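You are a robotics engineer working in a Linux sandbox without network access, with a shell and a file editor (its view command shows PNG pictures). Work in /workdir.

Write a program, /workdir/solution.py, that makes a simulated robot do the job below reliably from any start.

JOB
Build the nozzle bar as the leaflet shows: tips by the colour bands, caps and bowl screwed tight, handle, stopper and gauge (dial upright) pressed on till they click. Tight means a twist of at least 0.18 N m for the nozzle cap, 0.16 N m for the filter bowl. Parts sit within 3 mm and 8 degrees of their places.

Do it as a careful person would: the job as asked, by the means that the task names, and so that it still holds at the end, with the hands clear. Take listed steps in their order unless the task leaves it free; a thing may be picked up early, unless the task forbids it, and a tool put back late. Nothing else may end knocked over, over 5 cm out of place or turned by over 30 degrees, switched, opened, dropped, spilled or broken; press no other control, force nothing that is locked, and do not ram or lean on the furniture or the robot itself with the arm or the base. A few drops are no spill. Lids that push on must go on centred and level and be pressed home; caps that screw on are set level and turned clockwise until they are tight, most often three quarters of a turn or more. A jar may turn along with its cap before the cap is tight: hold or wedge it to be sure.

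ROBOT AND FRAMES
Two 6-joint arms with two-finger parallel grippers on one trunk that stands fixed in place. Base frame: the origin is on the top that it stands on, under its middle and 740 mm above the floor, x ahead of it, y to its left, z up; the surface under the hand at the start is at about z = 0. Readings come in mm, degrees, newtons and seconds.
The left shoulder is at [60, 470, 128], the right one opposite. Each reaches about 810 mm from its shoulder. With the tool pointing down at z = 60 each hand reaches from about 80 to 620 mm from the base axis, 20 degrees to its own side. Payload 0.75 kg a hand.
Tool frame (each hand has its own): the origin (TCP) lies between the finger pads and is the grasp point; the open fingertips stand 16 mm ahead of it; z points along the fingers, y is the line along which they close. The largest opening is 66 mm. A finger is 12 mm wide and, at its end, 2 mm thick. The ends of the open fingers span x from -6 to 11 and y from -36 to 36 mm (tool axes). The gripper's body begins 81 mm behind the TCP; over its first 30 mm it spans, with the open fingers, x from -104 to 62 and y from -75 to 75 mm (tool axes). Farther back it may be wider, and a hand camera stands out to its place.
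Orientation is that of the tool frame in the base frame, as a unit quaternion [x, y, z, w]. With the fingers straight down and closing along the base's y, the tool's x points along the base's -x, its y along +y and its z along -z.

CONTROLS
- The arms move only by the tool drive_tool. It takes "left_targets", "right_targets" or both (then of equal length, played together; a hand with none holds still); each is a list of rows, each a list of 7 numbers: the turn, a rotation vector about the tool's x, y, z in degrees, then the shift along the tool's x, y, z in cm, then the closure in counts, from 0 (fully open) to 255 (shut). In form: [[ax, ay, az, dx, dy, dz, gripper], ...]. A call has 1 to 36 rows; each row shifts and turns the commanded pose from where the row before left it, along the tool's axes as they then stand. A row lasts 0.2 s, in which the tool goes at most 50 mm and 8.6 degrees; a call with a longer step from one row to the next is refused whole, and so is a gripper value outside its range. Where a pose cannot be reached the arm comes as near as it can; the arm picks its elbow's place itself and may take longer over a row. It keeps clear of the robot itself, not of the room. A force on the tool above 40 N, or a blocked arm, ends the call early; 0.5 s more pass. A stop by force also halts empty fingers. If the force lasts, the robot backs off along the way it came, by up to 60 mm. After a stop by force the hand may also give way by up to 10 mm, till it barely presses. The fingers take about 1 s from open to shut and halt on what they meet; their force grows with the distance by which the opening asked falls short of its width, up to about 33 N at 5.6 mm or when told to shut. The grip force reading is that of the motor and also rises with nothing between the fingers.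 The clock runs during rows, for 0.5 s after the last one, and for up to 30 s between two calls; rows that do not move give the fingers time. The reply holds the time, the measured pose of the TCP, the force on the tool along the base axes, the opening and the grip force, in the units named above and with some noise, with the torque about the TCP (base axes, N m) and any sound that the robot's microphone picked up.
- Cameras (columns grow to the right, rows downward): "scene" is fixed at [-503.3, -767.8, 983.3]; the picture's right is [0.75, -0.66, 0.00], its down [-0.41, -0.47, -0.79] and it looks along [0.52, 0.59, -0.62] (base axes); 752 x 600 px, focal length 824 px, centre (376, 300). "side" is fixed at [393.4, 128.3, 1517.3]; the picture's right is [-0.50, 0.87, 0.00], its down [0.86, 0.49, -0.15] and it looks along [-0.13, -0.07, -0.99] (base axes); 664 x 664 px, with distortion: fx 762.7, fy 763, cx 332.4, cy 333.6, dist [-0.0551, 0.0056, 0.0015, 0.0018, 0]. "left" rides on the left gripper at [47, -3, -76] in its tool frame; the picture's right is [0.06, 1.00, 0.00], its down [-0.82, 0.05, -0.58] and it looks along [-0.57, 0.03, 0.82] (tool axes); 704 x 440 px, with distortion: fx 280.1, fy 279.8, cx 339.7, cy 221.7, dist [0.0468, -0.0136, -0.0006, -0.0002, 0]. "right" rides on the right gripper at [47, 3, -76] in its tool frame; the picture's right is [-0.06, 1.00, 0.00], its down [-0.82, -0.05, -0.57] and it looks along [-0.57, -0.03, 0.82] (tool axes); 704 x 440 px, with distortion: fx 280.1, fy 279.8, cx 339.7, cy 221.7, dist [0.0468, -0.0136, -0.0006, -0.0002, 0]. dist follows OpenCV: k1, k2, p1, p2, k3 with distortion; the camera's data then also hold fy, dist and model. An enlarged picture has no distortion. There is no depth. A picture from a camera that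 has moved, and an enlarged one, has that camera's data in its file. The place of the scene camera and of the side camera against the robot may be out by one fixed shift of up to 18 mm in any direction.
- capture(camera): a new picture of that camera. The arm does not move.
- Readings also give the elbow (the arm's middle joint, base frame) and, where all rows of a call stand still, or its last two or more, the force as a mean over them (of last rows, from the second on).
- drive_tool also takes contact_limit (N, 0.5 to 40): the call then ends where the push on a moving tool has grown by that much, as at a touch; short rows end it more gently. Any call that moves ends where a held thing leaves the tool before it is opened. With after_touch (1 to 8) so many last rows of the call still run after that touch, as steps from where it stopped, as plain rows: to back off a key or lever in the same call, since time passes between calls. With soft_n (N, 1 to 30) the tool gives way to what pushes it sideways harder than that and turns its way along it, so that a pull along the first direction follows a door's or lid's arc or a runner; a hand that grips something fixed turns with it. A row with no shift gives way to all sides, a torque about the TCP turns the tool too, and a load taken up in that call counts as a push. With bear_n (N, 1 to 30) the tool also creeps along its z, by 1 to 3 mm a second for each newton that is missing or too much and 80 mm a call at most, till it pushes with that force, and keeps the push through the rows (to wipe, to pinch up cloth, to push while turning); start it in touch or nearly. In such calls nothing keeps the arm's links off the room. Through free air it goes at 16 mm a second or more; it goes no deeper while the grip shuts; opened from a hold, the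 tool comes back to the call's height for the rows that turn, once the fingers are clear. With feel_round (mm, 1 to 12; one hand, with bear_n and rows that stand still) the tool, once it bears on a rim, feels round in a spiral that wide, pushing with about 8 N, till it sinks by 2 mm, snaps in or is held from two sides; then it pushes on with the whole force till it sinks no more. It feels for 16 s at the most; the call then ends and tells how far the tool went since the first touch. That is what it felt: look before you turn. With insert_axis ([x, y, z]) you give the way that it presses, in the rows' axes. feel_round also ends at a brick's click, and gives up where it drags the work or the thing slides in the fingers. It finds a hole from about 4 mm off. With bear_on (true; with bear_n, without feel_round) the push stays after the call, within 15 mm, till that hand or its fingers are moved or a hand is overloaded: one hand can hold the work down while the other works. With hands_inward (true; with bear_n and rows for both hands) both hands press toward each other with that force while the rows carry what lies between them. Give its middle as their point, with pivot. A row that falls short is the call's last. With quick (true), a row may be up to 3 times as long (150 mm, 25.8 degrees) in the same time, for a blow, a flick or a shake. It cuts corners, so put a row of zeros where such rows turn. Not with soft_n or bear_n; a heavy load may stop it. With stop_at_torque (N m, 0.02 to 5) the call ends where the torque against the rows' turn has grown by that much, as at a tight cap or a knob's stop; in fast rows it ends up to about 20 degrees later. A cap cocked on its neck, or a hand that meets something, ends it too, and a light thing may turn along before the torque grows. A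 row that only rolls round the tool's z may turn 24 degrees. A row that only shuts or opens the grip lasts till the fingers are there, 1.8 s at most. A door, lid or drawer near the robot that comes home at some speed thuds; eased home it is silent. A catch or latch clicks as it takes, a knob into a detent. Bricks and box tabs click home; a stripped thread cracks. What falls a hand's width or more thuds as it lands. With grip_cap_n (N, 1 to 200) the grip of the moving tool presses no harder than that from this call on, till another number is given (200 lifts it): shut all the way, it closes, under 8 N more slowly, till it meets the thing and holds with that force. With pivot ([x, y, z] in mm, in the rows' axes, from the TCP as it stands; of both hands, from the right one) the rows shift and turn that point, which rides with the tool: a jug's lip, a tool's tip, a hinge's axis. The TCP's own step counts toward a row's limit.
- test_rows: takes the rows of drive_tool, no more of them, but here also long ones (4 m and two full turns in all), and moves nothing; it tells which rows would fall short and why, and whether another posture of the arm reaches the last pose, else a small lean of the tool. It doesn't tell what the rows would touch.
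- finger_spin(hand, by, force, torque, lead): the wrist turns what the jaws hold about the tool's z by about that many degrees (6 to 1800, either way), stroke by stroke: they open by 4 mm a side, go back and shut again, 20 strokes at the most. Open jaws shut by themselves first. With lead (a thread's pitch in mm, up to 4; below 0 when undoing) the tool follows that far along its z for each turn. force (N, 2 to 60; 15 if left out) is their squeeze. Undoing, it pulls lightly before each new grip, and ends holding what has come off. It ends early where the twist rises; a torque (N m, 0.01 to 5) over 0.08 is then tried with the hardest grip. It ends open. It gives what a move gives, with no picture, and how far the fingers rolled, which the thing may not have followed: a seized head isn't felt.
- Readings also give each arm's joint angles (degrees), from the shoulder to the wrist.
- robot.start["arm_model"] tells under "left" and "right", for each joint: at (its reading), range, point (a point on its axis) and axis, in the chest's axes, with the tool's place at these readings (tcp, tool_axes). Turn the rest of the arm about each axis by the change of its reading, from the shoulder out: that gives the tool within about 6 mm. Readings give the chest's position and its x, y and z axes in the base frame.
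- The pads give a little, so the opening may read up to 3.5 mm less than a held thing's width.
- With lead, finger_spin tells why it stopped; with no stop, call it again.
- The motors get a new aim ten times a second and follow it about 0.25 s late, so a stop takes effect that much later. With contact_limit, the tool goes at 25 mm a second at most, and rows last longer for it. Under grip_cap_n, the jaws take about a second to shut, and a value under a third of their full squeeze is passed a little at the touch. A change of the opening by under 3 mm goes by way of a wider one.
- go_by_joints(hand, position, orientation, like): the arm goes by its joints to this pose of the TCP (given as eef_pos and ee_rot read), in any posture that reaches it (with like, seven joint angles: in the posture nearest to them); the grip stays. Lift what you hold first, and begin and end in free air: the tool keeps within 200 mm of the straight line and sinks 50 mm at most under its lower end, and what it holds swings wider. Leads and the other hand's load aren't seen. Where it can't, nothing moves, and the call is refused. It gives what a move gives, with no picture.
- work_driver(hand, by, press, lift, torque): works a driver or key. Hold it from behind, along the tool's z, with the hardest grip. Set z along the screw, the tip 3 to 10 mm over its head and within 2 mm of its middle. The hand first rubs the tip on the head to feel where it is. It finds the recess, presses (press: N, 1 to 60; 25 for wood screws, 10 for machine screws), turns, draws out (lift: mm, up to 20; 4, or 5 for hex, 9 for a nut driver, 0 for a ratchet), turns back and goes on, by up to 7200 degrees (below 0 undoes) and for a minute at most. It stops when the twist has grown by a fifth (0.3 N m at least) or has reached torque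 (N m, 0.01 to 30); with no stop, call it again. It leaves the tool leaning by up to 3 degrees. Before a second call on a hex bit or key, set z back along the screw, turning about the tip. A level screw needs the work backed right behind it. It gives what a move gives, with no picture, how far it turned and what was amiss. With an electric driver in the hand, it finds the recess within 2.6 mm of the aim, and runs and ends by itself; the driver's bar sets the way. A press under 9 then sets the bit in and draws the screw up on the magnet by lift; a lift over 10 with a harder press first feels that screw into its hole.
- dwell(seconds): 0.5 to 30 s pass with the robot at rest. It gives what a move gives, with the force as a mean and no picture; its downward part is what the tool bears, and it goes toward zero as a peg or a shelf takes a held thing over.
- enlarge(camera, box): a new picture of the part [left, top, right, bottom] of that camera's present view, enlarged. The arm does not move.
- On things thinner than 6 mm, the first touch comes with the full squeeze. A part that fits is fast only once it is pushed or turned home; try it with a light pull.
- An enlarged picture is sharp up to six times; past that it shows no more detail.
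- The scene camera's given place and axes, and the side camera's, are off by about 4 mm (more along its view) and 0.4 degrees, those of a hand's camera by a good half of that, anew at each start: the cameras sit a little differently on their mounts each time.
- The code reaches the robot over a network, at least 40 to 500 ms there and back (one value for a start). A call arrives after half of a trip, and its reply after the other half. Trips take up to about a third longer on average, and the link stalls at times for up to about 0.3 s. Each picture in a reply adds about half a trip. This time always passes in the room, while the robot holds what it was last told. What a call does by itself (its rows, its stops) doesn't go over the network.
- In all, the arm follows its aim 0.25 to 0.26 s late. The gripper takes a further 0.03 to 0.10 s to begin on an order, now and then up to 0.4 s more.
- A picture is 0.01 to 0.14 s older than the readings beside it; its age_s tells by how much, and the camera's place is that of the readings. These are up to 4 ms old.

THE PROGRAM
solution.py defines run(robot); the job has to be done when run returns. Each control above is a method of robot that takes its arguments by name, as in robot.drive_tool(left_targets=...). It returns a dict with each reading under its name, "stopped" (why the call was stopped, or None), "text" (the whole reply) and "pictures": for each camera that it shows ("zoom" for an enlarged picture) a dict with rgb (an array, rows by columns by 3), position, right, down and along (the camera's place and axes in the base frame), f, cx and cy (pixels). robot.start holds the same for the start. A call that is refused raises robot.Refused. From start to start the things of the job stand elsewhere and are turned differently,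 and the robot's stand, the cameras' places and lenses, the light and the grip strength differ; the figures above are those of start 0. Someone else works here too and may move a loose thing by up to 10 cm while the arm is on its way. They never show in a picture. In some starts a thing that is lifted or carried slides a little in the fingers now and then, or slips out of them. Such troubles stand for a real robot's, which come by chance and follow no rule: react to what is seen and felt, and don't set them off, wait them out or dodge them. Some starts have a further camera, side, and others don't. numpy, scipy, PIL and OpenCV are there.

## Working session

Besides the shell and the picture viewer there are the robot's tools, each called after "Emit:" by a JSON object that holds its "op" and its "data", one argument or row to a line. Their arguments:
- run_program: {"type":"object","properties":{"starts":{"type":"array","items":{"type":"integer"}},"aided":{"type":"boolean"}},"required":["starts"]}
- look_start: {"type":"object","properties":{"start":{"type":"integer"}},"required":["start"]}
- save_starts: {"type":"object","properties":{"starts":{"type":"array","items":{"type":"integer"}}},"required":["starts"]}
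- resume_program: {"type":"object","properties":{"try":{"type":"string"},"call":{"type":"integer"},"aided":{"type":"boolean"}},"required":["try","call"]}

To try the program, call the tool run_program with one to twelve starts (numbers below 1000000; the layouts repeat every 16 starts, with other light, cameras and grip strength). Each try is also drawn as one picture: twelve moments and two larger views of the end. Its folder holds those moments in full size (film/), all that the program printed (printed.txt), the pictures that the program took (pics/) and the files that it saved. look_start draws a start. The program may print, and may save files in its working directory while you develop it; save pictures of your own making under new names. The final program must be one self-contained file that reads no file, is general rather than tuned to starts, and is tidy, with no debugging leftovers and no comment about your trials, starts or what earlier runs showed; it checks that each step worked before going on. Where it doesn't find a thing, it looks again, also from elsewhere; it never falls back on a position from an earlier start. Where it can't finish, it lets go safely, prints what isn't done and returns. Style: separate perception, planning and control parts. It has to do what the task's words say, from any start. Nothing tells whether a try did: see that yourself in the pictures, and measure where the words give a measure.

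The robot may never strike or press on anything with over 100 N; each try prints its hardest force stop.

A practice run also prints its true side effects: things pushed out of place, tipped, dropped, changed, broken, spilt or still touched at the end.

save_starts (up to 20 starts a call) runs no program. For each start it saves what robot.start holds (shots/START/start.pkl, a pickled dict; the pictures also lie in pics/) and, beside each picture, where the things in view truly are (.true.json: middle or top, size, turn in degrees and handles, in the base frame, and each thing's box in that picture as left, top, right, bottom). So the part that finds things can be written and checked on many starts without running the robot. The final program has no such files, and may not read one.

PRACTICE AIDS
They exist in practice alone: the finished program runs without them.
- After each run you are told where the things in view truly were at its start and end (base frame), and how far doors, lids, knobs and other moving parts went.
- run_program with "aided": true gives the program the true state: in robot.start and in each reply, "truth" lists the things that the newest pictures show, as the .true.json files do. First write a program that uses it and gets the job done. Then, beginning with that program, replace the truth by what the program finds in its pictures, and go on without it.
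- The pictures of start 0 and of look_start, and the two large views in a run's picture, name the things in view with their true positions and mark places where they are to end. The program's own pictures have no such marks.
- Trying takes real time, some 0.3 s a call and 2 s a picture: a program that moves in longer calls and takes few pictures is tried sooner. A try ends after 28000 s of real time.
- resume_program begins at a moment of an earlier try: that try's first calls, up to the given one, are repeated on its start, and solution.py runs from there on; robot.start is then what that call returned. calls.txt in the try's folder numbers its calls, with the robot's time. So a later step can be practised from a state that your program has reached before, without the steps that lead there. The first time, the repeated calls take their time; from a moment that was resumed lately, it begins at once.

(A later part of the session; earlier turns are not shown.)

```bash
cd /workdir; ls; ls dev | head -80; wc src/*; ls -d runs/* 2>/dev/null | tail -5; ls tries 2>/dev/null | tail
```

```text
dev
pics
runs
shots
solution.py
src
src_bak_025
src_bak_026
src_bak_030
start0
__pycache__
armerr.py
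bar.pkl
build.py
built.py
colstat.py
det.pkl
dims.py
ed.py
fdims.py
fric.py
jd.pkl
jdims.py
kin.py
lg.py
lib.py
mont.py
old
pdims.py
plot.py
resume.txt
rough.py
sheet.py
spy.py
t_band.py
t_br.py
t_c.py
t_cmp.py
t_det.py
t_det2.py
t_drift.py
t_exam.py
t_fine.py
t_flip.py
t_furn.py
t_g.py
t_geo.py
t_handle.py
t_hem.py
t_ins.py
t_mc.py
t_mc2.py
t_miss.py
t_plan.py
t_plan2.py
t_rack.py
t_reach.py
t_rec.py
t_s.py
t_s2.py
t_self.py
t_shade.py
t_shade2.py
t_shots.py
t_shove.py
t_shove2.py
t_sock.py
t_stock.py
t_survey.py
t_up.py
t_v.py
t_worlds.py
tmp.py
tr.py
truebar.pkl
world0.pkl
world11.pkl
world12.pkl
world13.pkl
world14.pkl
world5.pkl
world6.pkl
world9.pkl
x1.py
x_common.py
x_fine.py
x_log.py
x_manip.py
x_only.py
x_only2.py
    19     84    593 src/00_head.py
   103    314   2417 src/10_geometry.py
   164   1103   8515 src/20_solids.py
   169   1230   8813 src/30_models.py
   263   1600  13423 src/40_fit.py
   106    622   5208 src/50_survey.py
   216   1391  11803 src/55_parts.py
   106    648   5573 src/57_world.py
    61    419   3207 src/60_linkage.py
   479   3459  26420 src/65_planner.py
   274   1414  12954 src/70_arm.py
   160    743   7038 src/75_crew.py
    66    303   2894 src/78_turner.py
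   428   1980  19339 src/80_fitter.py
   126    565   5655 src/90_job.py
  2740  15875 133852 total
runs/030_start79
runs/031_start66
runs/031_start68
runs/031_start72
runs/031_start74
```

```bash
cd /workdir; cat src/80_fitter*
```

```text
# ======================================================================================
# Control: handling the parts
# ======================================================================================

BUMP = 15  # N, at which a hand that reaches for a part stops


@dataclass(eq=False)
class Step:
    """A part to go into a socket at y along the bar. The heights are those of its foot: where it
    has to pass a rim, where it comes to rest by itself and where it is home."""
    name: str
    kind: Kind
    y: float
    rims: tuple
    rest: float
    home: float
    finish: str = ""
    covers: "Step" = None
    part: Part = None
    done: bool = False
    last_seen: np.ndarray = None
    tries: int = 0
    pressed: bool = False  # whether its part has been pressed since it was put on
    wound: float = 0.0  # the angle by which its part has been screwed on

    @property
    def entry(self):
        return self.rims[0]

    @property
    def is_due(self):
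        return not self.covers or self.covers.done


class Fitter:
    def __init__(self, crew):
        self.crew, self.world, self.planner = crew, crew.world, crew.planner
        self.grasp = self.load = None

    @property
    def held(self):
        return Part(self.load.kind, self.grasp.arm.tool @ self.grasp.hold, dial_read=self.load.dial_read)

    # ----- picking up

    def approach(self, part, plan):
        """Looks at a part until the plan gives a grasp for what is seen, and goes over it; tells the part
        as it was seen last, and the grasp if there is one."""
        seen_by = None
        for _ in range(4):
            grasp = self.reachable_grasp(part, plan, seen_by)
            if grasp:
                arm, hover = grasp.arm, backed(grasp.tool(part.pose), 50)
                offset = change(arm.tool, hover)
                if arm is seen_by and np.linalg.norm(offset[:3]) < 25 and np.linalg.norm(offset[3:]) < 25 * DEG:
                    return part, grasp
                if angle_between(part.middle - carry(hover, arm.mount[:3, 3]), -EZ) > 38 * DEG:
                    if arm is seen_by:
                        self.crew.travel(arm, hover)
                        self.crew.calibrated_picture(arm)
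                        return part, grasp
                    arm, hover = self.planner.vantage(part.middle, 75, [arm])
            elif seen_by:
                break
            else:
                arm, hover = self.planner.vantage(part.middle, 75)
            if not arm:
                break
            self.crew.travel(arm, hover)
            arm.open_to(FULL_OPENING if not grasp else max(grasp.opening, 40))
            kind, seen_by = part.kind, arm
            part = self.look_again(arm, part)
            if not part or part.kind is not kind:
                self.planner.failures += [(arm, hover), (arm, backed(hover, -50))]
                raise Setback(f"the {kind.name} isn't where it was")
        return part, None

    def reachable_grasp(self, part, plan, arm):
        """The plan's grasp; for an arm that is over the part, one that its controller allows."""
        for _ in range(12):
            grasp = plan(part)
            if not grasp or grasp.arm is not arm:
                return grasp
            tool = grasp.tool(part.pose)
            if not near_robot(self.crew.arms, part.middle) or arm.can_reach([backed(tool, 50), tool], grasp.opening):
                return grasp
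            self.planner.barred.append((arm, tool))
        return None

    def look_again(self, arm, part):
        view = self.crew.calibrated_picture(arm)
        if part in self.world.fitted:
            return part
        self.world.take_stock(view)
        near = [other for other in self.world.loose if other.kind.paint == part.kind.paint
                and np.linalg.norm(other.middle - part.middle) < 25]
        return self.crew.examine(arm, near[0] if near else part)

    def close_in(self, part, grasp):
        """From over a part, brings the open fingers round it and shuts them; tells where it is."""
        arm, kind = grasp.arm, part.kind
        self.planner.failures.append((arm, grasp.tool(part.pose)))
        arm.open_to(grasp.opening)
        if arm.glide(backed(grasp.tool(part.pose), 24), 14.0, contact_limit=BUMP):
            raise Setback(f"the hand has met something over the {kind.name}")
        pose = self.crew.pinpoint(arm, part)
        pose = upright(pose) if part in self.world.fitted else pose
        goal = grasp.tool(pose)
        arm.settle(backed(goal, 20), kind.pad, sideways=1.5, upward=5)
        if self.reach_down(arm, goal, kind.pad):
            arm.grip()
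            if arm.opening > grasp.width + 2 and kind.deepest > 0:
                arm.open_to(grasp.opening)
                self.reach_down(arm, frame(2 * pose[:3, 2]) @ arm.tool, kind.pad)
                arm.grip()
            if grasp.width - 4.5 < arm.opening < grasp.width + 2:
                grasp.hold, grasp.score = between_fingers(inverse(arm.tool) @ pose, kind), 0
                self.planner.failures.pop()
                return Part(kind, pose, dial_read=part.dial_read)
            if arm.opening < 4 and part in self.world.loose:
                self.world.forget(part)
        arm.open_to(grasp.opening)
        raise Setback(f"the fingers haven't got the {kind.name} as they should")

    def reach_down(self, arm, goal, point):
        """Lowers the open fingers to a pose, or to the table if that is as low; tells whether they got there."""
        touch = arm.push + 4
        for _ in range(2):
            if arm.miss(goal, point)[2] < -4 and arm.push < touch + 3:
                arm.follow(arm.line(goal), 8.0, contact_limit=BUMP)
        if arm.miss(goal, point)[2] < -4:
            return False
        on_table = carry(goal, grid(PAD_XS, [0], [PAD_END]))[:, 2].min() < 1.5
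        arm.settle(goal, point, sideways=0.8 if on_table else 1.3, upward=1.3, most_push=touch)
        for _ in range(3 * on_table):
            if arm.push < touch - 1:
                arm.shift(-1.5 * EZ, 1)
        return True

    def shove(self, part):
        """Moves a loose part out of a tight place, if that can be done."""
        shove = self.planner.shove(part) if part in self.world.loose else None
        self.world.forget(part)
        if not shove:
            return
        arm, start = shove.arm, shove.start
        self.planner.failures.append((arm, start))
        self.crew.travel(arm, backed(start, 40))
        arm.open_to(shove.opening)
        self.crew.calibrated_picture(arm)
        arm.glide(backed(start, 8), 10.0)
        arm.settle(start, (0, 0, PAD_END), sideways=1.2, upward=1.5)
        if shove.pinches:
            arm.grip()
        arm.glide(frame(shove.stroke) @ start, 10.0)
        arm.open_to(shove.opening)
        self.back_off(arm)
        self.world.loose.append(Part(part.kind, frame(shove.stroke) @ part.pose))

    def pick(self, part, step):
        step.last_seen = part.middle
        part, grasp = self.approach(part, lambda part: self.planner.choose_grasp(part, step))
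        if not grasp:
            self.shove(part)
            raise Setback(f"the {part.kind.name} can't be gripped where it lay")
        gripped = self.close_in(part, grasp)
        self.world.forget(part)
        self.grasp, self.load, step.part = grasp, gripped, None
        grasp.arm.glide(self.planner.way_out(grasp, part), 12.0)
        self.check_grip()
        self.see_load(grasp.arm.close_up([self.held.middle]), either_way_up=part.kind in (CAP, HANDLE))

    @property
    def has_load(self):
        return bool(self.load) and self.grasp.arm.opening > self.grasp.width - 7

    def check_grip(self):
        if not self.has_load:
            raise Setback(f"the {self.load.kind.name} has slipped from the fingers")

    def see_load(self, view, either_way_up=False):
        """Measures how the part sits in the fingers, which shade it; it may have slid or pivoted."""
        grasp, held, others = self.grasp, self.held, self.world.solids()
        axes = grasp.arm.tool @ frame(held.kind.pad)

        def fit_from(guess, shift, turn):
            return fit(view, held.kind.solids, guess, spread_at(guess, axes, shift, turn), others,
                       slack=held.kind.slack, shade=1.0)

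        found = fit_from(held.pose, (1, 0.5, 1.2), (0.7, 1.2, 3))
        pivots = (0,) if found.score > max(0.85 * grasp.score, 0.25) else (0, -13, 13, -26, 26)
        guesses = [axes @ frame(R=rot(EY * pivot * DEG)) @ inverse(axes) @ held.pose for pivot in pivots]
        loose = max((fit_from(guess, (3, 0.7, 5), (1.5, 10, 10)) for guess in guesses), key=lambda option: option.score)
        found = loose if loose.score > 1.15 * found.score + 0.03 else found
        if either_way_up:
            over = fit_from(found.pose @ held.kind.flip, 1, 1.5)
            found = over if over.score > 1.04 * found.score + 0.005 else found
        self.load.pose, grasp.score = found.pose, max(grasp.score, found.score)
        read_dial(view, self.load)
        grasp.hold = inverse(grasp.arm.tool) @ self.load.pose

    # ----- putting down

    def carry_to(self, pose):
        self.crew.travel(self.grasp.arm, self.grasp.tool(pose), Part(self.load.kind, self.grasp.hold))
        self.check_grip()

    def release(self):
        """Opens the fingers and backs off; tells where the part was let go."""
        arm, part = self.grasp.arm, self.held
        self.grasp = self.load = None
        arm.open_to(arm.opening + 11)
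        self.back_off(arm)
        return part

    def back_off(self, arm):
        arm.glide(backed(arm.tool, 38), 12.0)

    def set_down(self, pose):
        """Looks whether a spot on the table is free, and if so puts the held part there."""
        arm, kind = self.grasp.arm, self.load.kind
        self.carry_to(lifted(pose, 66))
        view = arm.picture()
        self.see_load(arm.close_up([self.held.middle]))
        view.riders += placed(kind.solids, inverse(arm.mount) @ self.grasp.hold)
        self.world.take_stock(view)
        if not self.planner.has_room(self.grasp, kind, pose):
            return False
        arm.settle(self.grasp.tool(lifted(pose, 6)), self.grasp.hold[:3, 3], sideways=3, upward=3)
        arm.glide(self.grasp.tool(lifted(pose, -3.5)), 3.0)
        self.check_grip()
        self.release()
        self.world.loose.append(Part(kind, pose))
        return True

    def sight_socket(self, step):
        """Measures the held part and the bar in one picture; tells the bar's pose. If the part hides
        much of the bar, a wide picture helps."""
        arm, world = self.grasp.arm, self.world
        view = arm.close_up([self.held.middle, carry(world.bar, (0, step.y, step.entry - 15))])
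        self.see_load(view)
        doubt = arm.uncertainty(world.bar)
        found = world.fit_bar(view, doubt, self.held.solids)
        if found.count < 300:
            wide = world.fit_bar(arm.picture(), doubt, self.held.solids)
            if wide.score > 0.2:
                doubt = np.linalg.inv(np.linalg.inv(doubt) + 0.5 * wide.information)
                found = world.fit_bar(view, doubt, self.held.solids, wide.pose)
        if found.score < 0.12:
            raise Setback("the socket can't be made out")
        return found.pose

    def aim(self, step, turn, height):
        """Brings the held part over its socket, with its foot at this height, until a picture shows it there;
        tells the bar's pose."""
        arm = self.grasp.arm
        for _ in range(4):
            bar = self.sight_socket(step)
            goal, foot = self.grasp.tool(bar @ frame((0, step.y, height), turn)), self.grasp.hold[:3, 3]
            if not within_range(arm.angles_for(goal), -4 * DEG):
                raise Setback("the socket is out of reach")
            miss = np.linalg.norm(arm.miss(goal, foot) * (1, 1, 0.2))
            arm.settle(goal, foot, sideways=0.5, upward=2.5)
            if miss < 1.2:
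                break
        self.check_grip()
        return bar

    def insert(self, step, pose):
        """Takes the held part past each rim of its socket in turn; tells whether it went in."""
        arm, last = self.grasp.arm, step.rims[-1]
        turn = (inverse(self.world.bar) @ pose)[:3, :3]

        def foot():
            return (inverse(bar) @ self.held.pose)[2, 3]

        def lower(distance):
            goal = frame(-distance * bar[:3, 2]) @ arm.tool
            if abs(distance) < 16:
                arm.trim(goal, self.grasp.hold[:3, 3], True, 4.0)
            else:
                arm.follow(arm.line(goal), 4.0)
            self.check_grip()

        self.carry_to(lifted(pose, step.entry + 18 - step.rest))
        step.last_seen = self.held.middle
        for rim in step.rims:
            below, past = max(rim - 8, step.rest - 2), max(rim - 3.2, (rim + step.rest) / 2)
            for attempt in range(3):
                bar = self.aim(step, turn, rim + 4)
                lower(foot() - below)
                if foot() > past and attempt and rim == last and lean(self.grasp.hold) < 26 * DEG:
                    arm.feel_in(-bar[:3, 2])
                    lower(foot() - below)
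                if foot() < past:
                    break
                lower(below - rim - 6)
            else:
                break
        else:
            if below > step.rest:
                lower(foot() - step.rest + 2)
            bar = self.sight_socket(step)
            offset = carry(inverse(bar) @ self.held.pose, (0, 0, last - foot()))[:2] - (0, step.y)
            if foot() < (last + step.rest) / 2 + 1 and np.linalg.norm(offset) < 3.5:
                return True
        lower(foot() - step.entry - 14)
        return False

    def press(self, arm):
        """Pushes down till something clicks or the force is high, and eases off."""
        pushed = 0
        while not arm.latched and arm.push < 30 and pushed < 50:
            if arm.shift(-4 * EZ, 2):
                return
            pushed += 4
        while pushed > 0 and arm.push > 9:
            way = min(0.5 * arm.push, pushed)
            arm.shift(way * EZ, 3)
            pushed -= way

    def deliver(self, step, socket=True):
        """Takes the held part to its socket, or to where it can be gripped better."""
        arm = self.grasp.arm
        for _ in range(3):
            placing = self.planner.choose_placing(self.grasp, step, self.load.turn_known, socket)
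            arm.latched = False
            if not placing:
                break
            if not placing.in_socket:
                if self.set_down(placing.pose):
                    return
            elif self.insert(step, placing.pose):
                step.pressed = (step.finish == "press" and is_turned_right(self.held, self.world.bar)
                                and lean(self.grasp.hold) < 15 * DEG)
                if step.pressed:
                    self.press(arm)
                self.inspect(arm, step, self.release())
                if step.finish != "screw":
                    step.done = self.is_home(step) and (arm.latched or not step.finish)
                return
        raise Setback(f"the {step.kind.name} doesn't go in")

    def inspect(self, arm, step, part):
        """Sees how a part that was let go sits in its socket and whether the one under it is there, and notes that."""
        world, kind = self.world, step.kind
        world.forget(step.part)
        step.part, step.last_seen = None, part.middle
        view = arm.close_up([part.middle])
        bar = world.fit_bar(view, arm.uncertainty(world.bar), part.solids).pose
        view.camera = world.bar @ inverse(bar) @ view.camera
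        pose = world.bar @ inverse(bar) @ part.pose
        seated = world.bar @ frame((0, step.y, step.rest), rot(EZ * heading((inverse(world.bar) @ pose)[:3, 0])))
        found = max((fit(view, kind.solids, guess, spread_at(guess, guess @ frame((0, 0, step.entry - step.rest)),
                                                             (0.7, 0.7, 3), (turn, turn, 5)), world.solids(), slack=kind.slack)
                     for guess, turn in ((seated, 1), (pose, 3))), key=lambda option: option.score)
        if found.score < 0.12:
            raise Setback(f"the {kind.name} isn't in its socket")
        step.part = Part(kind, found.pose)
        read_dial(view, step.part)
        world.fitted.append(step.part)
        under = step.covers
        if under and under.part and not step.wound and is_missing(view, under.part, world.solids(under.part)):
            world.forget(under.part)
            under.part, under.done = None, False
            raise Setback(f"the {under.kind.name} under it has come off")

    def revisit(self, step, part):
        """Looks whether a part is in its step's socket, and notes what is seen."""
        arm, tool = self.planner.vantage(carry(self.world.bar, (0, step.y, step.rest + step.kind.height)), 45)
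        if arm:
            self.crew.travel(arm, tool)
            arm.open_to(FULL_OPENING)
            step.done = False
            self.inspect(arm, step, part)
            step.done = not step.finish and self.is_home(step)

    def is_home(self, step):
        pose = inverse(self.world.bar) @ step.part.pose
        return pose[2, 3] < step.home + 2.5 and tilt(pose) < 6 * DEG

    # ----- making fast

    def grip_seated(self, step, style=PLAIN):
        def plan(part):
            grasps = self.planner.grasps(part, self.planner.obstacles(part), PITCHES[:4], style)
            return min(grasps, key=lambda grasp: grasp.cost + lean(grasp.hold) / DEG, default=None)

        step.part.pose = upright(step.part.pose)
        part, grasp = self.approach(step.part, plan)
        if not grasp:
            raise Setback(f"no way to grip the {part.kind.name}")
        return self.close_in(part, grasp), grasp

    def screw(self, step):
        """Screws a part on till it is tight; what an earlier try has wound on is undone first."""
        part, grasp = self.grip_seated(step, DEEP)
        arm, due = grasp.arm, (step.rest - step.home) / THREAD_PITCH * 2 * np.pi
        stroke = self.planner.stroke(arm, step.part, min(grasp.width + 9, FULL_OPENING))
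        if stroke[1] - stroke[0] < 30 * DEG:
            self.planner.failures.append((arm, arm.tool))
            raise Setback(f"no room to turn the {step.kind.name}")
        turner = Turner(arm, grasp.width, stroke, step.wound)
        try:
            if step.wound:
                turner.undo()
            tight = turner.screw_on(1.5 * due)
        finally:
            step.wound = turner.wound
            arm.open_to(grasp.opening)
        self.back_off(arm)
        self.inspect(arm, step, Part(part.kind, lifted(part.pose, step.home - part.pose[2, 3])))
        step.done = tight and step.wound > 0.6 * due and self.is_home(step)
        if not step.done:
            raise Setback(f"the {step.kind.name} isn't tight and home yet")

    def press_home(self, step):
        part, grasp = self.grip_seated(step)
        arm = grasp.arm
        self.grasp, self.load, step.pressed, arm.latched = grasp, part, True, False
        self.press(arm)
        self.inspect(arm, step, self.release())
        step.done = arm.latched and self.is_home(step)
        if not step.done:
            raise Setback(f"the {step.kind.name} hasn't clicked")
```

```bash
cd /workdir; cat src/90_job*; cat dev/build.py; cat dev/x_log.py dev/x_fine.py
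```

```text
# ======================================================================================
# The job
# ======================================================================================

MOST_TRIES = 21


def job_steps(bands):
    """The leaflet's steps in their order."""
    necks = list(enumerate(NECK_YS, 1))
    strainers = [Step(f"strainer {n}", STRAINER, y, (NECK_TOP,), 54, 54) for n, y in necks]
    tips = [Step(f"{band} tip {n}", TIPS[band], y, (86,), 80, 80, covers=under)
            for (n, y), band, under in zip(necks, bands, strainers)]
    caps = [Step(f"nozzle cap {n}", CAP, y, (105, 88.8, NECK_TOP), 74, 68, "screw", under)
            for (n, y), under in zip(necks, tips)]
    screen = Step("filter screen", SCREEN, FILTER_Y, (FILTER_TOP,), 56, 56)
    return [*strainers, *tips, *caps, screen,
            Step("filter bowl", BOWL, FILTER_Y, (114, FILTER_TOP), 63.5, 58, "screw", screen),
            Step("valve handle", HANDLE, STEM_Y, (STEM_TOP,), 67, 65, "press"),
            Step("stopper", STOPPER, STOPPER_Y, (PORT_TOP,), 56, 54.5, "press"),
            Step("pressure gauge", GAUGE, GAUGE_Y, (PORT_TOP,), 56, 54.5, "press")]


class Job:
    def __init__(self, robot):
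        self.crew = Crew(robot)
        self.crew.survey()
        self.world, self.fitter = self.crew.world, Fitter(self.crew)
        self.steps = job_steps(self.world.bands)

    def stock(self, kind):
        return [part for part in self.world.loose if part.kind is kind]

    def all_found(self):
        wanted = [step.kind for step in self.steps if not step.part]
        return all(len(self.stock(kind)) >= wanted.count(kind) for kind in wanted)

    def next_step(self):
        """The first step whose part has to come off again, or else the first one that is due."""
        in_the_way = [step for step in self.steps if step.part and not step.is_due]
        due = [step for step in self.steps if step.is_due and not step.done]
        return next((step for step in in_the_way + due if step.tries < MOST_TRIES), None)

    def part_for(self, step):
        """Of the parts that would do, the one that leaves the shortest ways for all like steps."""
        self.crew.search(lambda: self.stock(step.kind), step.last_seen, thorough=True)
        parts = self.stock(step.kind)
        if not parts:
            step.tries += MOST_TRIES // 3
            self.world.mirages.clear()
            raise Setback(f"no {step.kind.name} is to be found")
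        steps = [step] + [other for other in self.steps if other.kind is step.kind and not other.part and other is not step]
        costs = np.array([[way_cost(self.crew.arms, part.middle, carry(self.world.bar, (0, other.y, 0)))
                           + DETOUR_COST * (not stands(part)) for part in parts] for other in steps])
        costs[0] -= 1000
        return parts[linear_sum_assignment(costs)[1][0]]

    def advance(self, step):
        fitter = self.fitter
        if not step.is_due:
            fitter.pick(step.part, step)
            fitter.deliver(step, socket=False)
        elif step.part and step.finish == "screw":
            fitter.screw(step)
        elif step.part and step.finish == "press" and not step.pressed and is_turned_right(step.part, self.world.bar):
            fitter.press_home(step)
        else:
            fitter.pick(step.part or self.part_for(step), step)
            fitter.deliver(step)

    def recover(self, step):
        """Puts down what is still held, frees the hands, and looks where a part was lost."""
        fitter, lost = self.fitter, None
        for _ in range(2):
            if fitter.has_load:
                with contextlib.suppress(Setback):
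                    fitter.deliver(step, socket=False)
        with contextlib.suppress(Setback):
            if fitter.load:
                lost = fitter.held
                step.last_seen = lost.middle
                fitter.release()
        for arm in self.crew.arms:
            with contextlib.suppress(Setback):
                if arm.tool[2, 3] < 130:
                    arm.open_to(max(arm.opening + 9, 30))
                    fitter.back_off(arm)
        if step.last_seen is not None and not step.part:
            for other in self.exposed_near(step.last_seen):
                with contextlib.suppress(Setback):
                    if other.part or other is step and lost:
                        fitter.revisit(other, other.part or lost)
            with contextlib.suppress(Setback):
                self.crew.look_at((*step.last_seen[:2], BEAM_FOOT), 150)

    def exposed_near(self, point):
        """The steps near a point whose parts would be neither fast nor covered."""
        return [step for step in self.steps if not (step.finish and step.done)
                and not any(other.covers is step and other.part for other in self.steps)
                and np.linalg.norm((carry(self.world.bar, (0, step.y, 0)) - point)[:2]) < 45]

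    def work(self):
        while step := self.next_step():
            step.tries += 1
            try:
                self.advance(step)
            except Setback as setback:
                print(f"{step.name}: {setback}")
                self.recover(step)
        for arm in self.crew.arms:
            with contextlib.suppress(Setback):
                self.crew.park(arm)


def run(robot):
    try:
        job = Job(robot)
    except Setback as setback:
        print(f"Nothing is done: {setback}")
        return
    job.crew.search(job.all_found)
    job.work()
    undone = [step.name for step in job.steps if not step.done]
    print("Not done: " + ", ".join(undone) if undone else "The nozzle bar is built.")
import glob,sys
def source():
    return ''.join(open(f).read() for f in sorted(glob.glob('/workdir/src/*.py')))
SHIM='''import sys
sys.path.insert(0, "/workdir/dev")
import built, spy


def run(robot):
    spy.run(built, robot)
'''
if __name__=='__main__':
    s=source()
    for extra in sys.argv[1:]: s+='\n\n'+open(extra).read()
    compile(s,'solution.py','exec')
    if sys.argv[1:]: open('/workdir/dev/built.py','w').write(s); s=SHIM
    open('/workdir/solution.py','w').write(s)
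import pickle, sys, time, json, io, os, inspect as _inspect
np.set_printoptions(precision=1, suppress=True, linewidth=190)
DEV = type('D', (), dict(spy=None, base=0, n=0, depth=0, job=None, images=True))
def log(*a): print('[%d %.0f]' % (DEV.base + DEV.spy.calls, DEV.spy.clock) + ' ' * DEV.depth, *a) if DEV.spy else print(*a)
def show(T): return '%s t%.1f y%.1f' % (T[:3, 3], tilt(T) / DEG, heading(T[:3, 0]) / DEG)
def overlay(view, res, scale=1, im=None):
    if im is None:
        im = np.clip(view.rgb, 0, 255).astype(np.uint8); im = cv2.resize(im, None, fx=scale, fy=scale, interpolation=cv2.INTER_CUBIC)
    line = res.outline
    if line:
        px = view.pixels(carry(res.pose, line.points)); s = line.support(line.gaps(res.pose), 1.3)
        for p, w in zip(px, s): cv2.circle(im, tuple((((p + .5) * scale - .5) * 16).astype(int)), 12, (255, 0, 255) if w < .3 else (0, 255, 255), -1, cv2.LINE_AA, 4)
    return im
def _shared():
    d = {'K' + k.name: k for k in KINDS}
    for n, s in (('RACK', RACK), ('ROBOT', ROBOT), ('LEAF', LEAFLET), *[('S' + k.name, k.solids) for k in KINDS]):
        d.update({n + str(i): x for i, x in enumerate(s)})
    return d
class _P(pickle.Pickler):
    def persistent_id(s, o):
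        if isinstance(o, (Kind, Lathe, Block)): return s.ids.get(id(o))
        if type(o).__name__ == 'Spy' or type(o).__name__ == 'FakeRobot': return 'robot'
        if isinstance(o, np.ndarray) and o.ndim == 3 and o.size > 200000:
            k = 1 if o.dtype == np.uint8 else 1.2
            return ('im', k, cv2.imencode('.png', np.clip(o / k + (k > 1) * .5, 0, 255).astype(np.uint8))[1].tobytes())
        if isinstance(o, type) and o.__name__ in globals() and globals()[o.__name__] is o and o.__module__ == __name__: return 'class:' + o.__name__
class _U(pickle.Unpickler):
    def persistent_load(s, p):
        if isinstance(p, tuple):
            im = cv2.imdecode(np.frombuffer(p[2], np.uint8), -1); return im if p[1] == 1 else im.astype(np.float32) * np.float32(p[1])
        if p == 'robot': return DEV.spy
        if p.startswith('class:'): return globals()[p[6:]]
        return _shared().get(p) or box((0, 1), (0, 1), (-9, -8), 'grey')
def dump(o, path):
    with open(path, 'wb') as f: p = _P(f); p.ids = {id(v): k for k, v in _shared().items()}; p.dump(o)
def load(path):
    with open(path, 'rb') as f: return _U(f).load()
def _tag(): return '%04d' % (DEV.base + DEV.spy.calls)
def _brief(x):
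    if isinstance(x, Part): return '%s@%s' % (x.kind.name, show(x.pose))
    if isinstance(x, Step): return x.name
    if isinstance(x, Arm): return x.hand
    if isinstance(x, Grasp): return 'G(%s lean%.0f w%.0f o%.0f c%.1f)' % (x.arm.hand, lean(x.hold) / DEG, x.width, x.opening, x.cost)
    if isinstance(x, Shove): return 'S(%s o%.0f %s %s c%.1f)' % (x.arm.hand + ' pinch' * x.pinches, x.opening, show(x.start), x.stroke, x.cost)
    if isinstance(x, Placing): return 'P(%s %s c%.1f)' % (x.in_socket, show(x.pose), x.cost)
    if isinstance(x, np.ndarray) and x.shape == (4, 4): return show(x)
    if isinstance(x, (tuple, list)) and len(x) < 5: return '(' + ', '.join(map(_brief, x)) + ')'
    if isinstance(x, (float, np.floating)): return '%.2f' % x
    if isinstance(x, (np.ndarray, int, str, bool, np.bool_)) or x is None: return str(x)
    return type(x).__name__
def traced(cls, *names, after=None):
    for name in names:
        if not hasattr(cls, name): continue
        def wrap_(f=getattr(cls, name), name=name):
            def g(s, *a, **k):
                if not after: log(name, *map(_brief, a))
                DEV.depth += 1; c = time.process_time()
                try: r = f(s, *a, **k)
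                finally: DEV.depth -= 1
                c = time.process_time() - c
                if after: log(name, *after(s, a, r), '(%.1fs)' % c if c > 1 else '')
                elif r is not None: log(' =>', name, _brief(r))
                return r
            return g
        setattr(cls, name, wrap_())
_fit = fit
def fit(view, solids, guess, covariance, others=(), **k):
    r = _fit(view, solids, guess, covariance, others, **k)
    names = [f.f_code.co_name for f in _frames()]
    names = [n for n in names if n not in ('<genexpr>', '<listcomp>', 'g', 'refit', 'fit_bar', '<lambda>', 'fit_from')]
    if DEV.spy and names[0] != 'recognise' and names[1] != 'follow_rack':
        DEV.n += 1; name = '%s_%03d_%s' % (_tag(), DEV.n % 1000, names[0])
        log('fit', name[5:], 'score %.2f n %d' % (r.score, r.count), 'chg', change(guess, r.pose) / np.r_[1, 1, 1, DEG, DEG, DEG])
        im = overlay(view, r); cv2.putText(im, '%s %.2f' % (name, r.score), (4, 16), 0, .5, (255, 0, 0), 1, cv2.LINE_AA)
        cv2.imwrite('o%s.jpg' % name, im[:, :, ::-1], [1, 85])
        dump((view, solids, guess, covariance, list(others), k), 'f%s.pkl' % name)
    return r
def _frames():
    f = sys._getframe(2)
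    while f: yield f; f = f.f_back
def draw_parts(view, parts):
    im = np.clip(view.rgb, 0, 255).astype(np.uint8)
    for p in parts:
        if view.holds(view.pixels(p.middle)) and view.local(p.middle)[2] > 20:
            px = view.pixels(carry(p.pose, p.kind.corners)); cv2.polylines(im, [(cv2.convexHull(px.astype(np.float32)) * 16).astype(np.int32)], True, (255, 0, 255), 1, cv2.LINE_AA, 4)
            cv2.putText(im, '%s %.0f' % (p.kind.name.replace('nozzle ', '').replace('filter ', '')[:8], tilt(p.pose) / DEG), tuple(int(v) for v in px.max(0)), 0, .35, (0, 0, 0), 1, cv2.LINE_AA)
    return im
_take = World.take_stock
def take_stock(s, view, *a):
    if not DEV.spy: return _take(s, view, *a)
    DEV.n += 1; name = '%s_%03d_stock' % (_tag(), DEV.n % 1000); dump((s, view), 'f%s.pkl' % name); old = list(s.loose); c = time.process_time()
    _take(s, view, *a)
    new = [p for p in s.loose if p not in old]; lost = [p for p in old if p not in s.loose and not any(np.linalg.norm(p.middle - q.middle) < 12 and q.kind is p.kind for q in new)]
    fresh = [q for q in new if not any(np.linalg.norm(p.middle - q.middle) < 12 and q.kind is p.kind for p in old)]
    log('stock', name[5:8], '%.1fs' % (time.process_time() - c), len(s.loose), 'new', [_brief(p) for p in fresh], 'lost', [_brief(p) for p in lost])
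    im = draw_parts(view, s.loose); cv2.putText(im, name, (4, 16), 0, .5, (255, 0, 0), 1, cv2.LINE_AA); cv2.imwrite('o%s.jpg' % name, im[:, :, ::-1], [1, 85])
World.take_stock = take_stock
_examine = Crew.examine
_close_up = Arm.close_up
def close_up(s, *a, **k):
    DEV.view = _close_up(s, *a, **k); return DEV.view
Arm.close_up = close_up
def examine(s, arm, part, *a):
    r = _examine(s, arm, part, *a)
    DEV.n += 1; name = '%s_%03d_examine' % (_tag(), DEV.n % 1000); dump((s.world, DEV.view, part, r), 'f%s.pkl' % name)
    im = draw_parts(DEV.view, [r] if r else []); cv2.putText(im, name, (4, 16), 0, .5, (255, 0, 0), 1, cv2.LINE_AA); cv2.imwrite('o%s.jpg' % name, im[:, :, ::-1], [1, 85])
    log('examine', name[5:8], _brief(r), 'moved', r and r.middle - part.middle, r and r.dial_read or '')
    return r
Crew.examine = examine
def _state(s, a, r): return 'F', s.read('contact_force'), 'z %.1f open %.1f' % (s.tool[2, 3], s.opening), 'LATCHED'*s.latched, s.reply.get('stopped') or '', '' if r is None else _brief(r)
traced(Crew, 'survey', 'first_sight', 'look_at', 'move')
traced(Fitter, 'approach', 'close_in', 'pick', 'set_down', 'insert', 'press', 'inspect', 'screw', 'press_home', 'release', 'shove')
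traced(Planner, 'choose_grasp', 'choose_placing', 'shove', after=lambda s, a, r: [_brief(r)])
traced(Arm, 'grip', 'shift', 'feel_in', 'spin', after=_state)
traced(Arm, 'settle', after=lambda s, a, r: ['miss', s.miss(a[0], a[1] if len(a) > 1 else (0, 0, 0)), 'F', s.read('contact_force')])
traced(Arm, 'calibrate', after=lambda s, a, r: [s.hand, 'base', show(s.base), 'off', s.offsets / DEG])
traced(Arm, 'find_mount', after=lambda s, a, r: [s.hand, s.mount[:3, 3]])
traced(Job, 'recover')
_advance = Job.advance
def advance(s, step):
    dump(s, 'ck%s.pkl' % _tag()); log('==== ADVANCE', step.name, 'try', step.tries)
    if DEV.stop and DEV.stop(s, step): raise SystemExit
    _advance(s, step)
DEV.stop = DEV.patch = None
Job.advance = advance
_run = run
def run(robot):
    DEV.spy = robot
    try:
        if robot.start.get('time_s', 0) > 0.5:
            jobs = [(p, load(p)) for p in open('/workdir/dev/resume.txt').read().split()]
            path, job = min(jobs, key=lambda e: sum(np.abs(np.subtract(a.reply[a.hand + '_eef_pos'], robot.start[a.hand + '_eef_pos'])).sum() for a in e[1].crew.arms)); DEV.base = int(path[-8:-4]); del jobs
            if DEV.patch: DEV.patch(job)
            for arm in job.crew.arms: arm.note(robot.start)
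            job.work()
            print('undone', [s.name for s in job.steps if not s.done])
        else: _run(robot)
    except SystemExit: pass
    lines = [l.strip() for l in open('log.txt') if not l.startswith(('[', ' '))]
    return ' | '.join(lines)[-900:]
traced(Fitter, 'revisit')
traced(Fitter, 'reach_down', after=lambda s, a, r: [r, 'miss', a[0].miss(a[1], a[2]), 'F', a[0].read('contact_force')])
traced(Fitter, 'see_load', after=lambda s, a, r: ['hold', show(s.grasp.hold)])
traced(Turner, 'undo')
def _turned(s, a, r): return 'wound %.0f' % (s.wound / DEG), 'twist %.2f' % s.arm.twist, 'F', s.arm.read('contact_force'), s.arm.tool[:3, 3], 'open %.1f' % s.arm.opening, (s.arm.reply['stopped'] or '')[:40]
_turn = Turner.turn
def turn(s, angle, **k):
    _turn(s, angle, **k)
    if abs(angle) > 5 * DEG: log('turn %.0f' % (angle / DEG), *_turned(s, 0, 0))
    else: DEV.tw.append(round(float(s.arm.twist), 2))
Turner.turn = turn; DEV.tw = []
def _tw(s, a, r):
    tw, DEV.tw = DEV.tw, []; return r, 'drag %.2f' % np.median(s.drags), tw, *_turned(s, a, r)
traced(Turner, 'tighten', after=_tw)
_follow = Arm.follow
def follow(s, path, stride=35.0, **k):
    names = [f.f_code.co_name for f in _frames()]
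    if 'insert' not in names or 'carry_to' in names: return _follow(s, path, stride, **k)
    a0, t0, g = s.angles.copy(), s.trail.copy(), DEV.fitter.grasp
    p = lambda a: carry(s.pose(a), g.hold[:3, 3])
    r = _follow(s, path, stride, **k)
    with np.printoptions(precision=2):
        log('FOLLOW', sys._getframe(1).f_code.co_name, 'want', (path[-1] - a0) / DEG, 'got', (s.angles - a0) / DEG, 'trail', t0 / DEG, 'asked', np.round(p(path[-1]) - p(a0), 1), 'err', np.round(p(s.angles) - p(path[-1]), 1), 'foot', np.round(carry(inverse(DEV.bar), p(s.angles)) - (0, DEV.y, 0), 1), 'F', s.read('contact_force'))
    return r
Arm.follow = follow
_sight = Fitter.sight_socket
def sight_socket(s, step):
    DEV.fitter, DEV.y = s, step.y
    DEV.bar = _sight(s, step); T = inverse(DEV.bar) @ s.held.pose
    log('SIGHT foot', T[:3, 3] - (0, step.y, 0), 'axis', T[:2, 2] / DEG)
    return DEV.bar
Fitter.sight_socket = sight_socket
```

```bash
cd /workdir/dev; python3 build.py x_log.py x_fine.py && python3 -c "import built; print('ok')"; python3 -m pyflakes built.py 2>/dev/null | head -20; cat ../solution.py; df -h /workdir | tail -1; du -sh ../runs
```

```text
ok
import sys
sys.path.insert(0, "/workdir/dev")
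import built, spy


def run(robot):
    spy.run(built, robot)
/dev/vda        252G   12G   70G  15% /
9.9G	../runs
```

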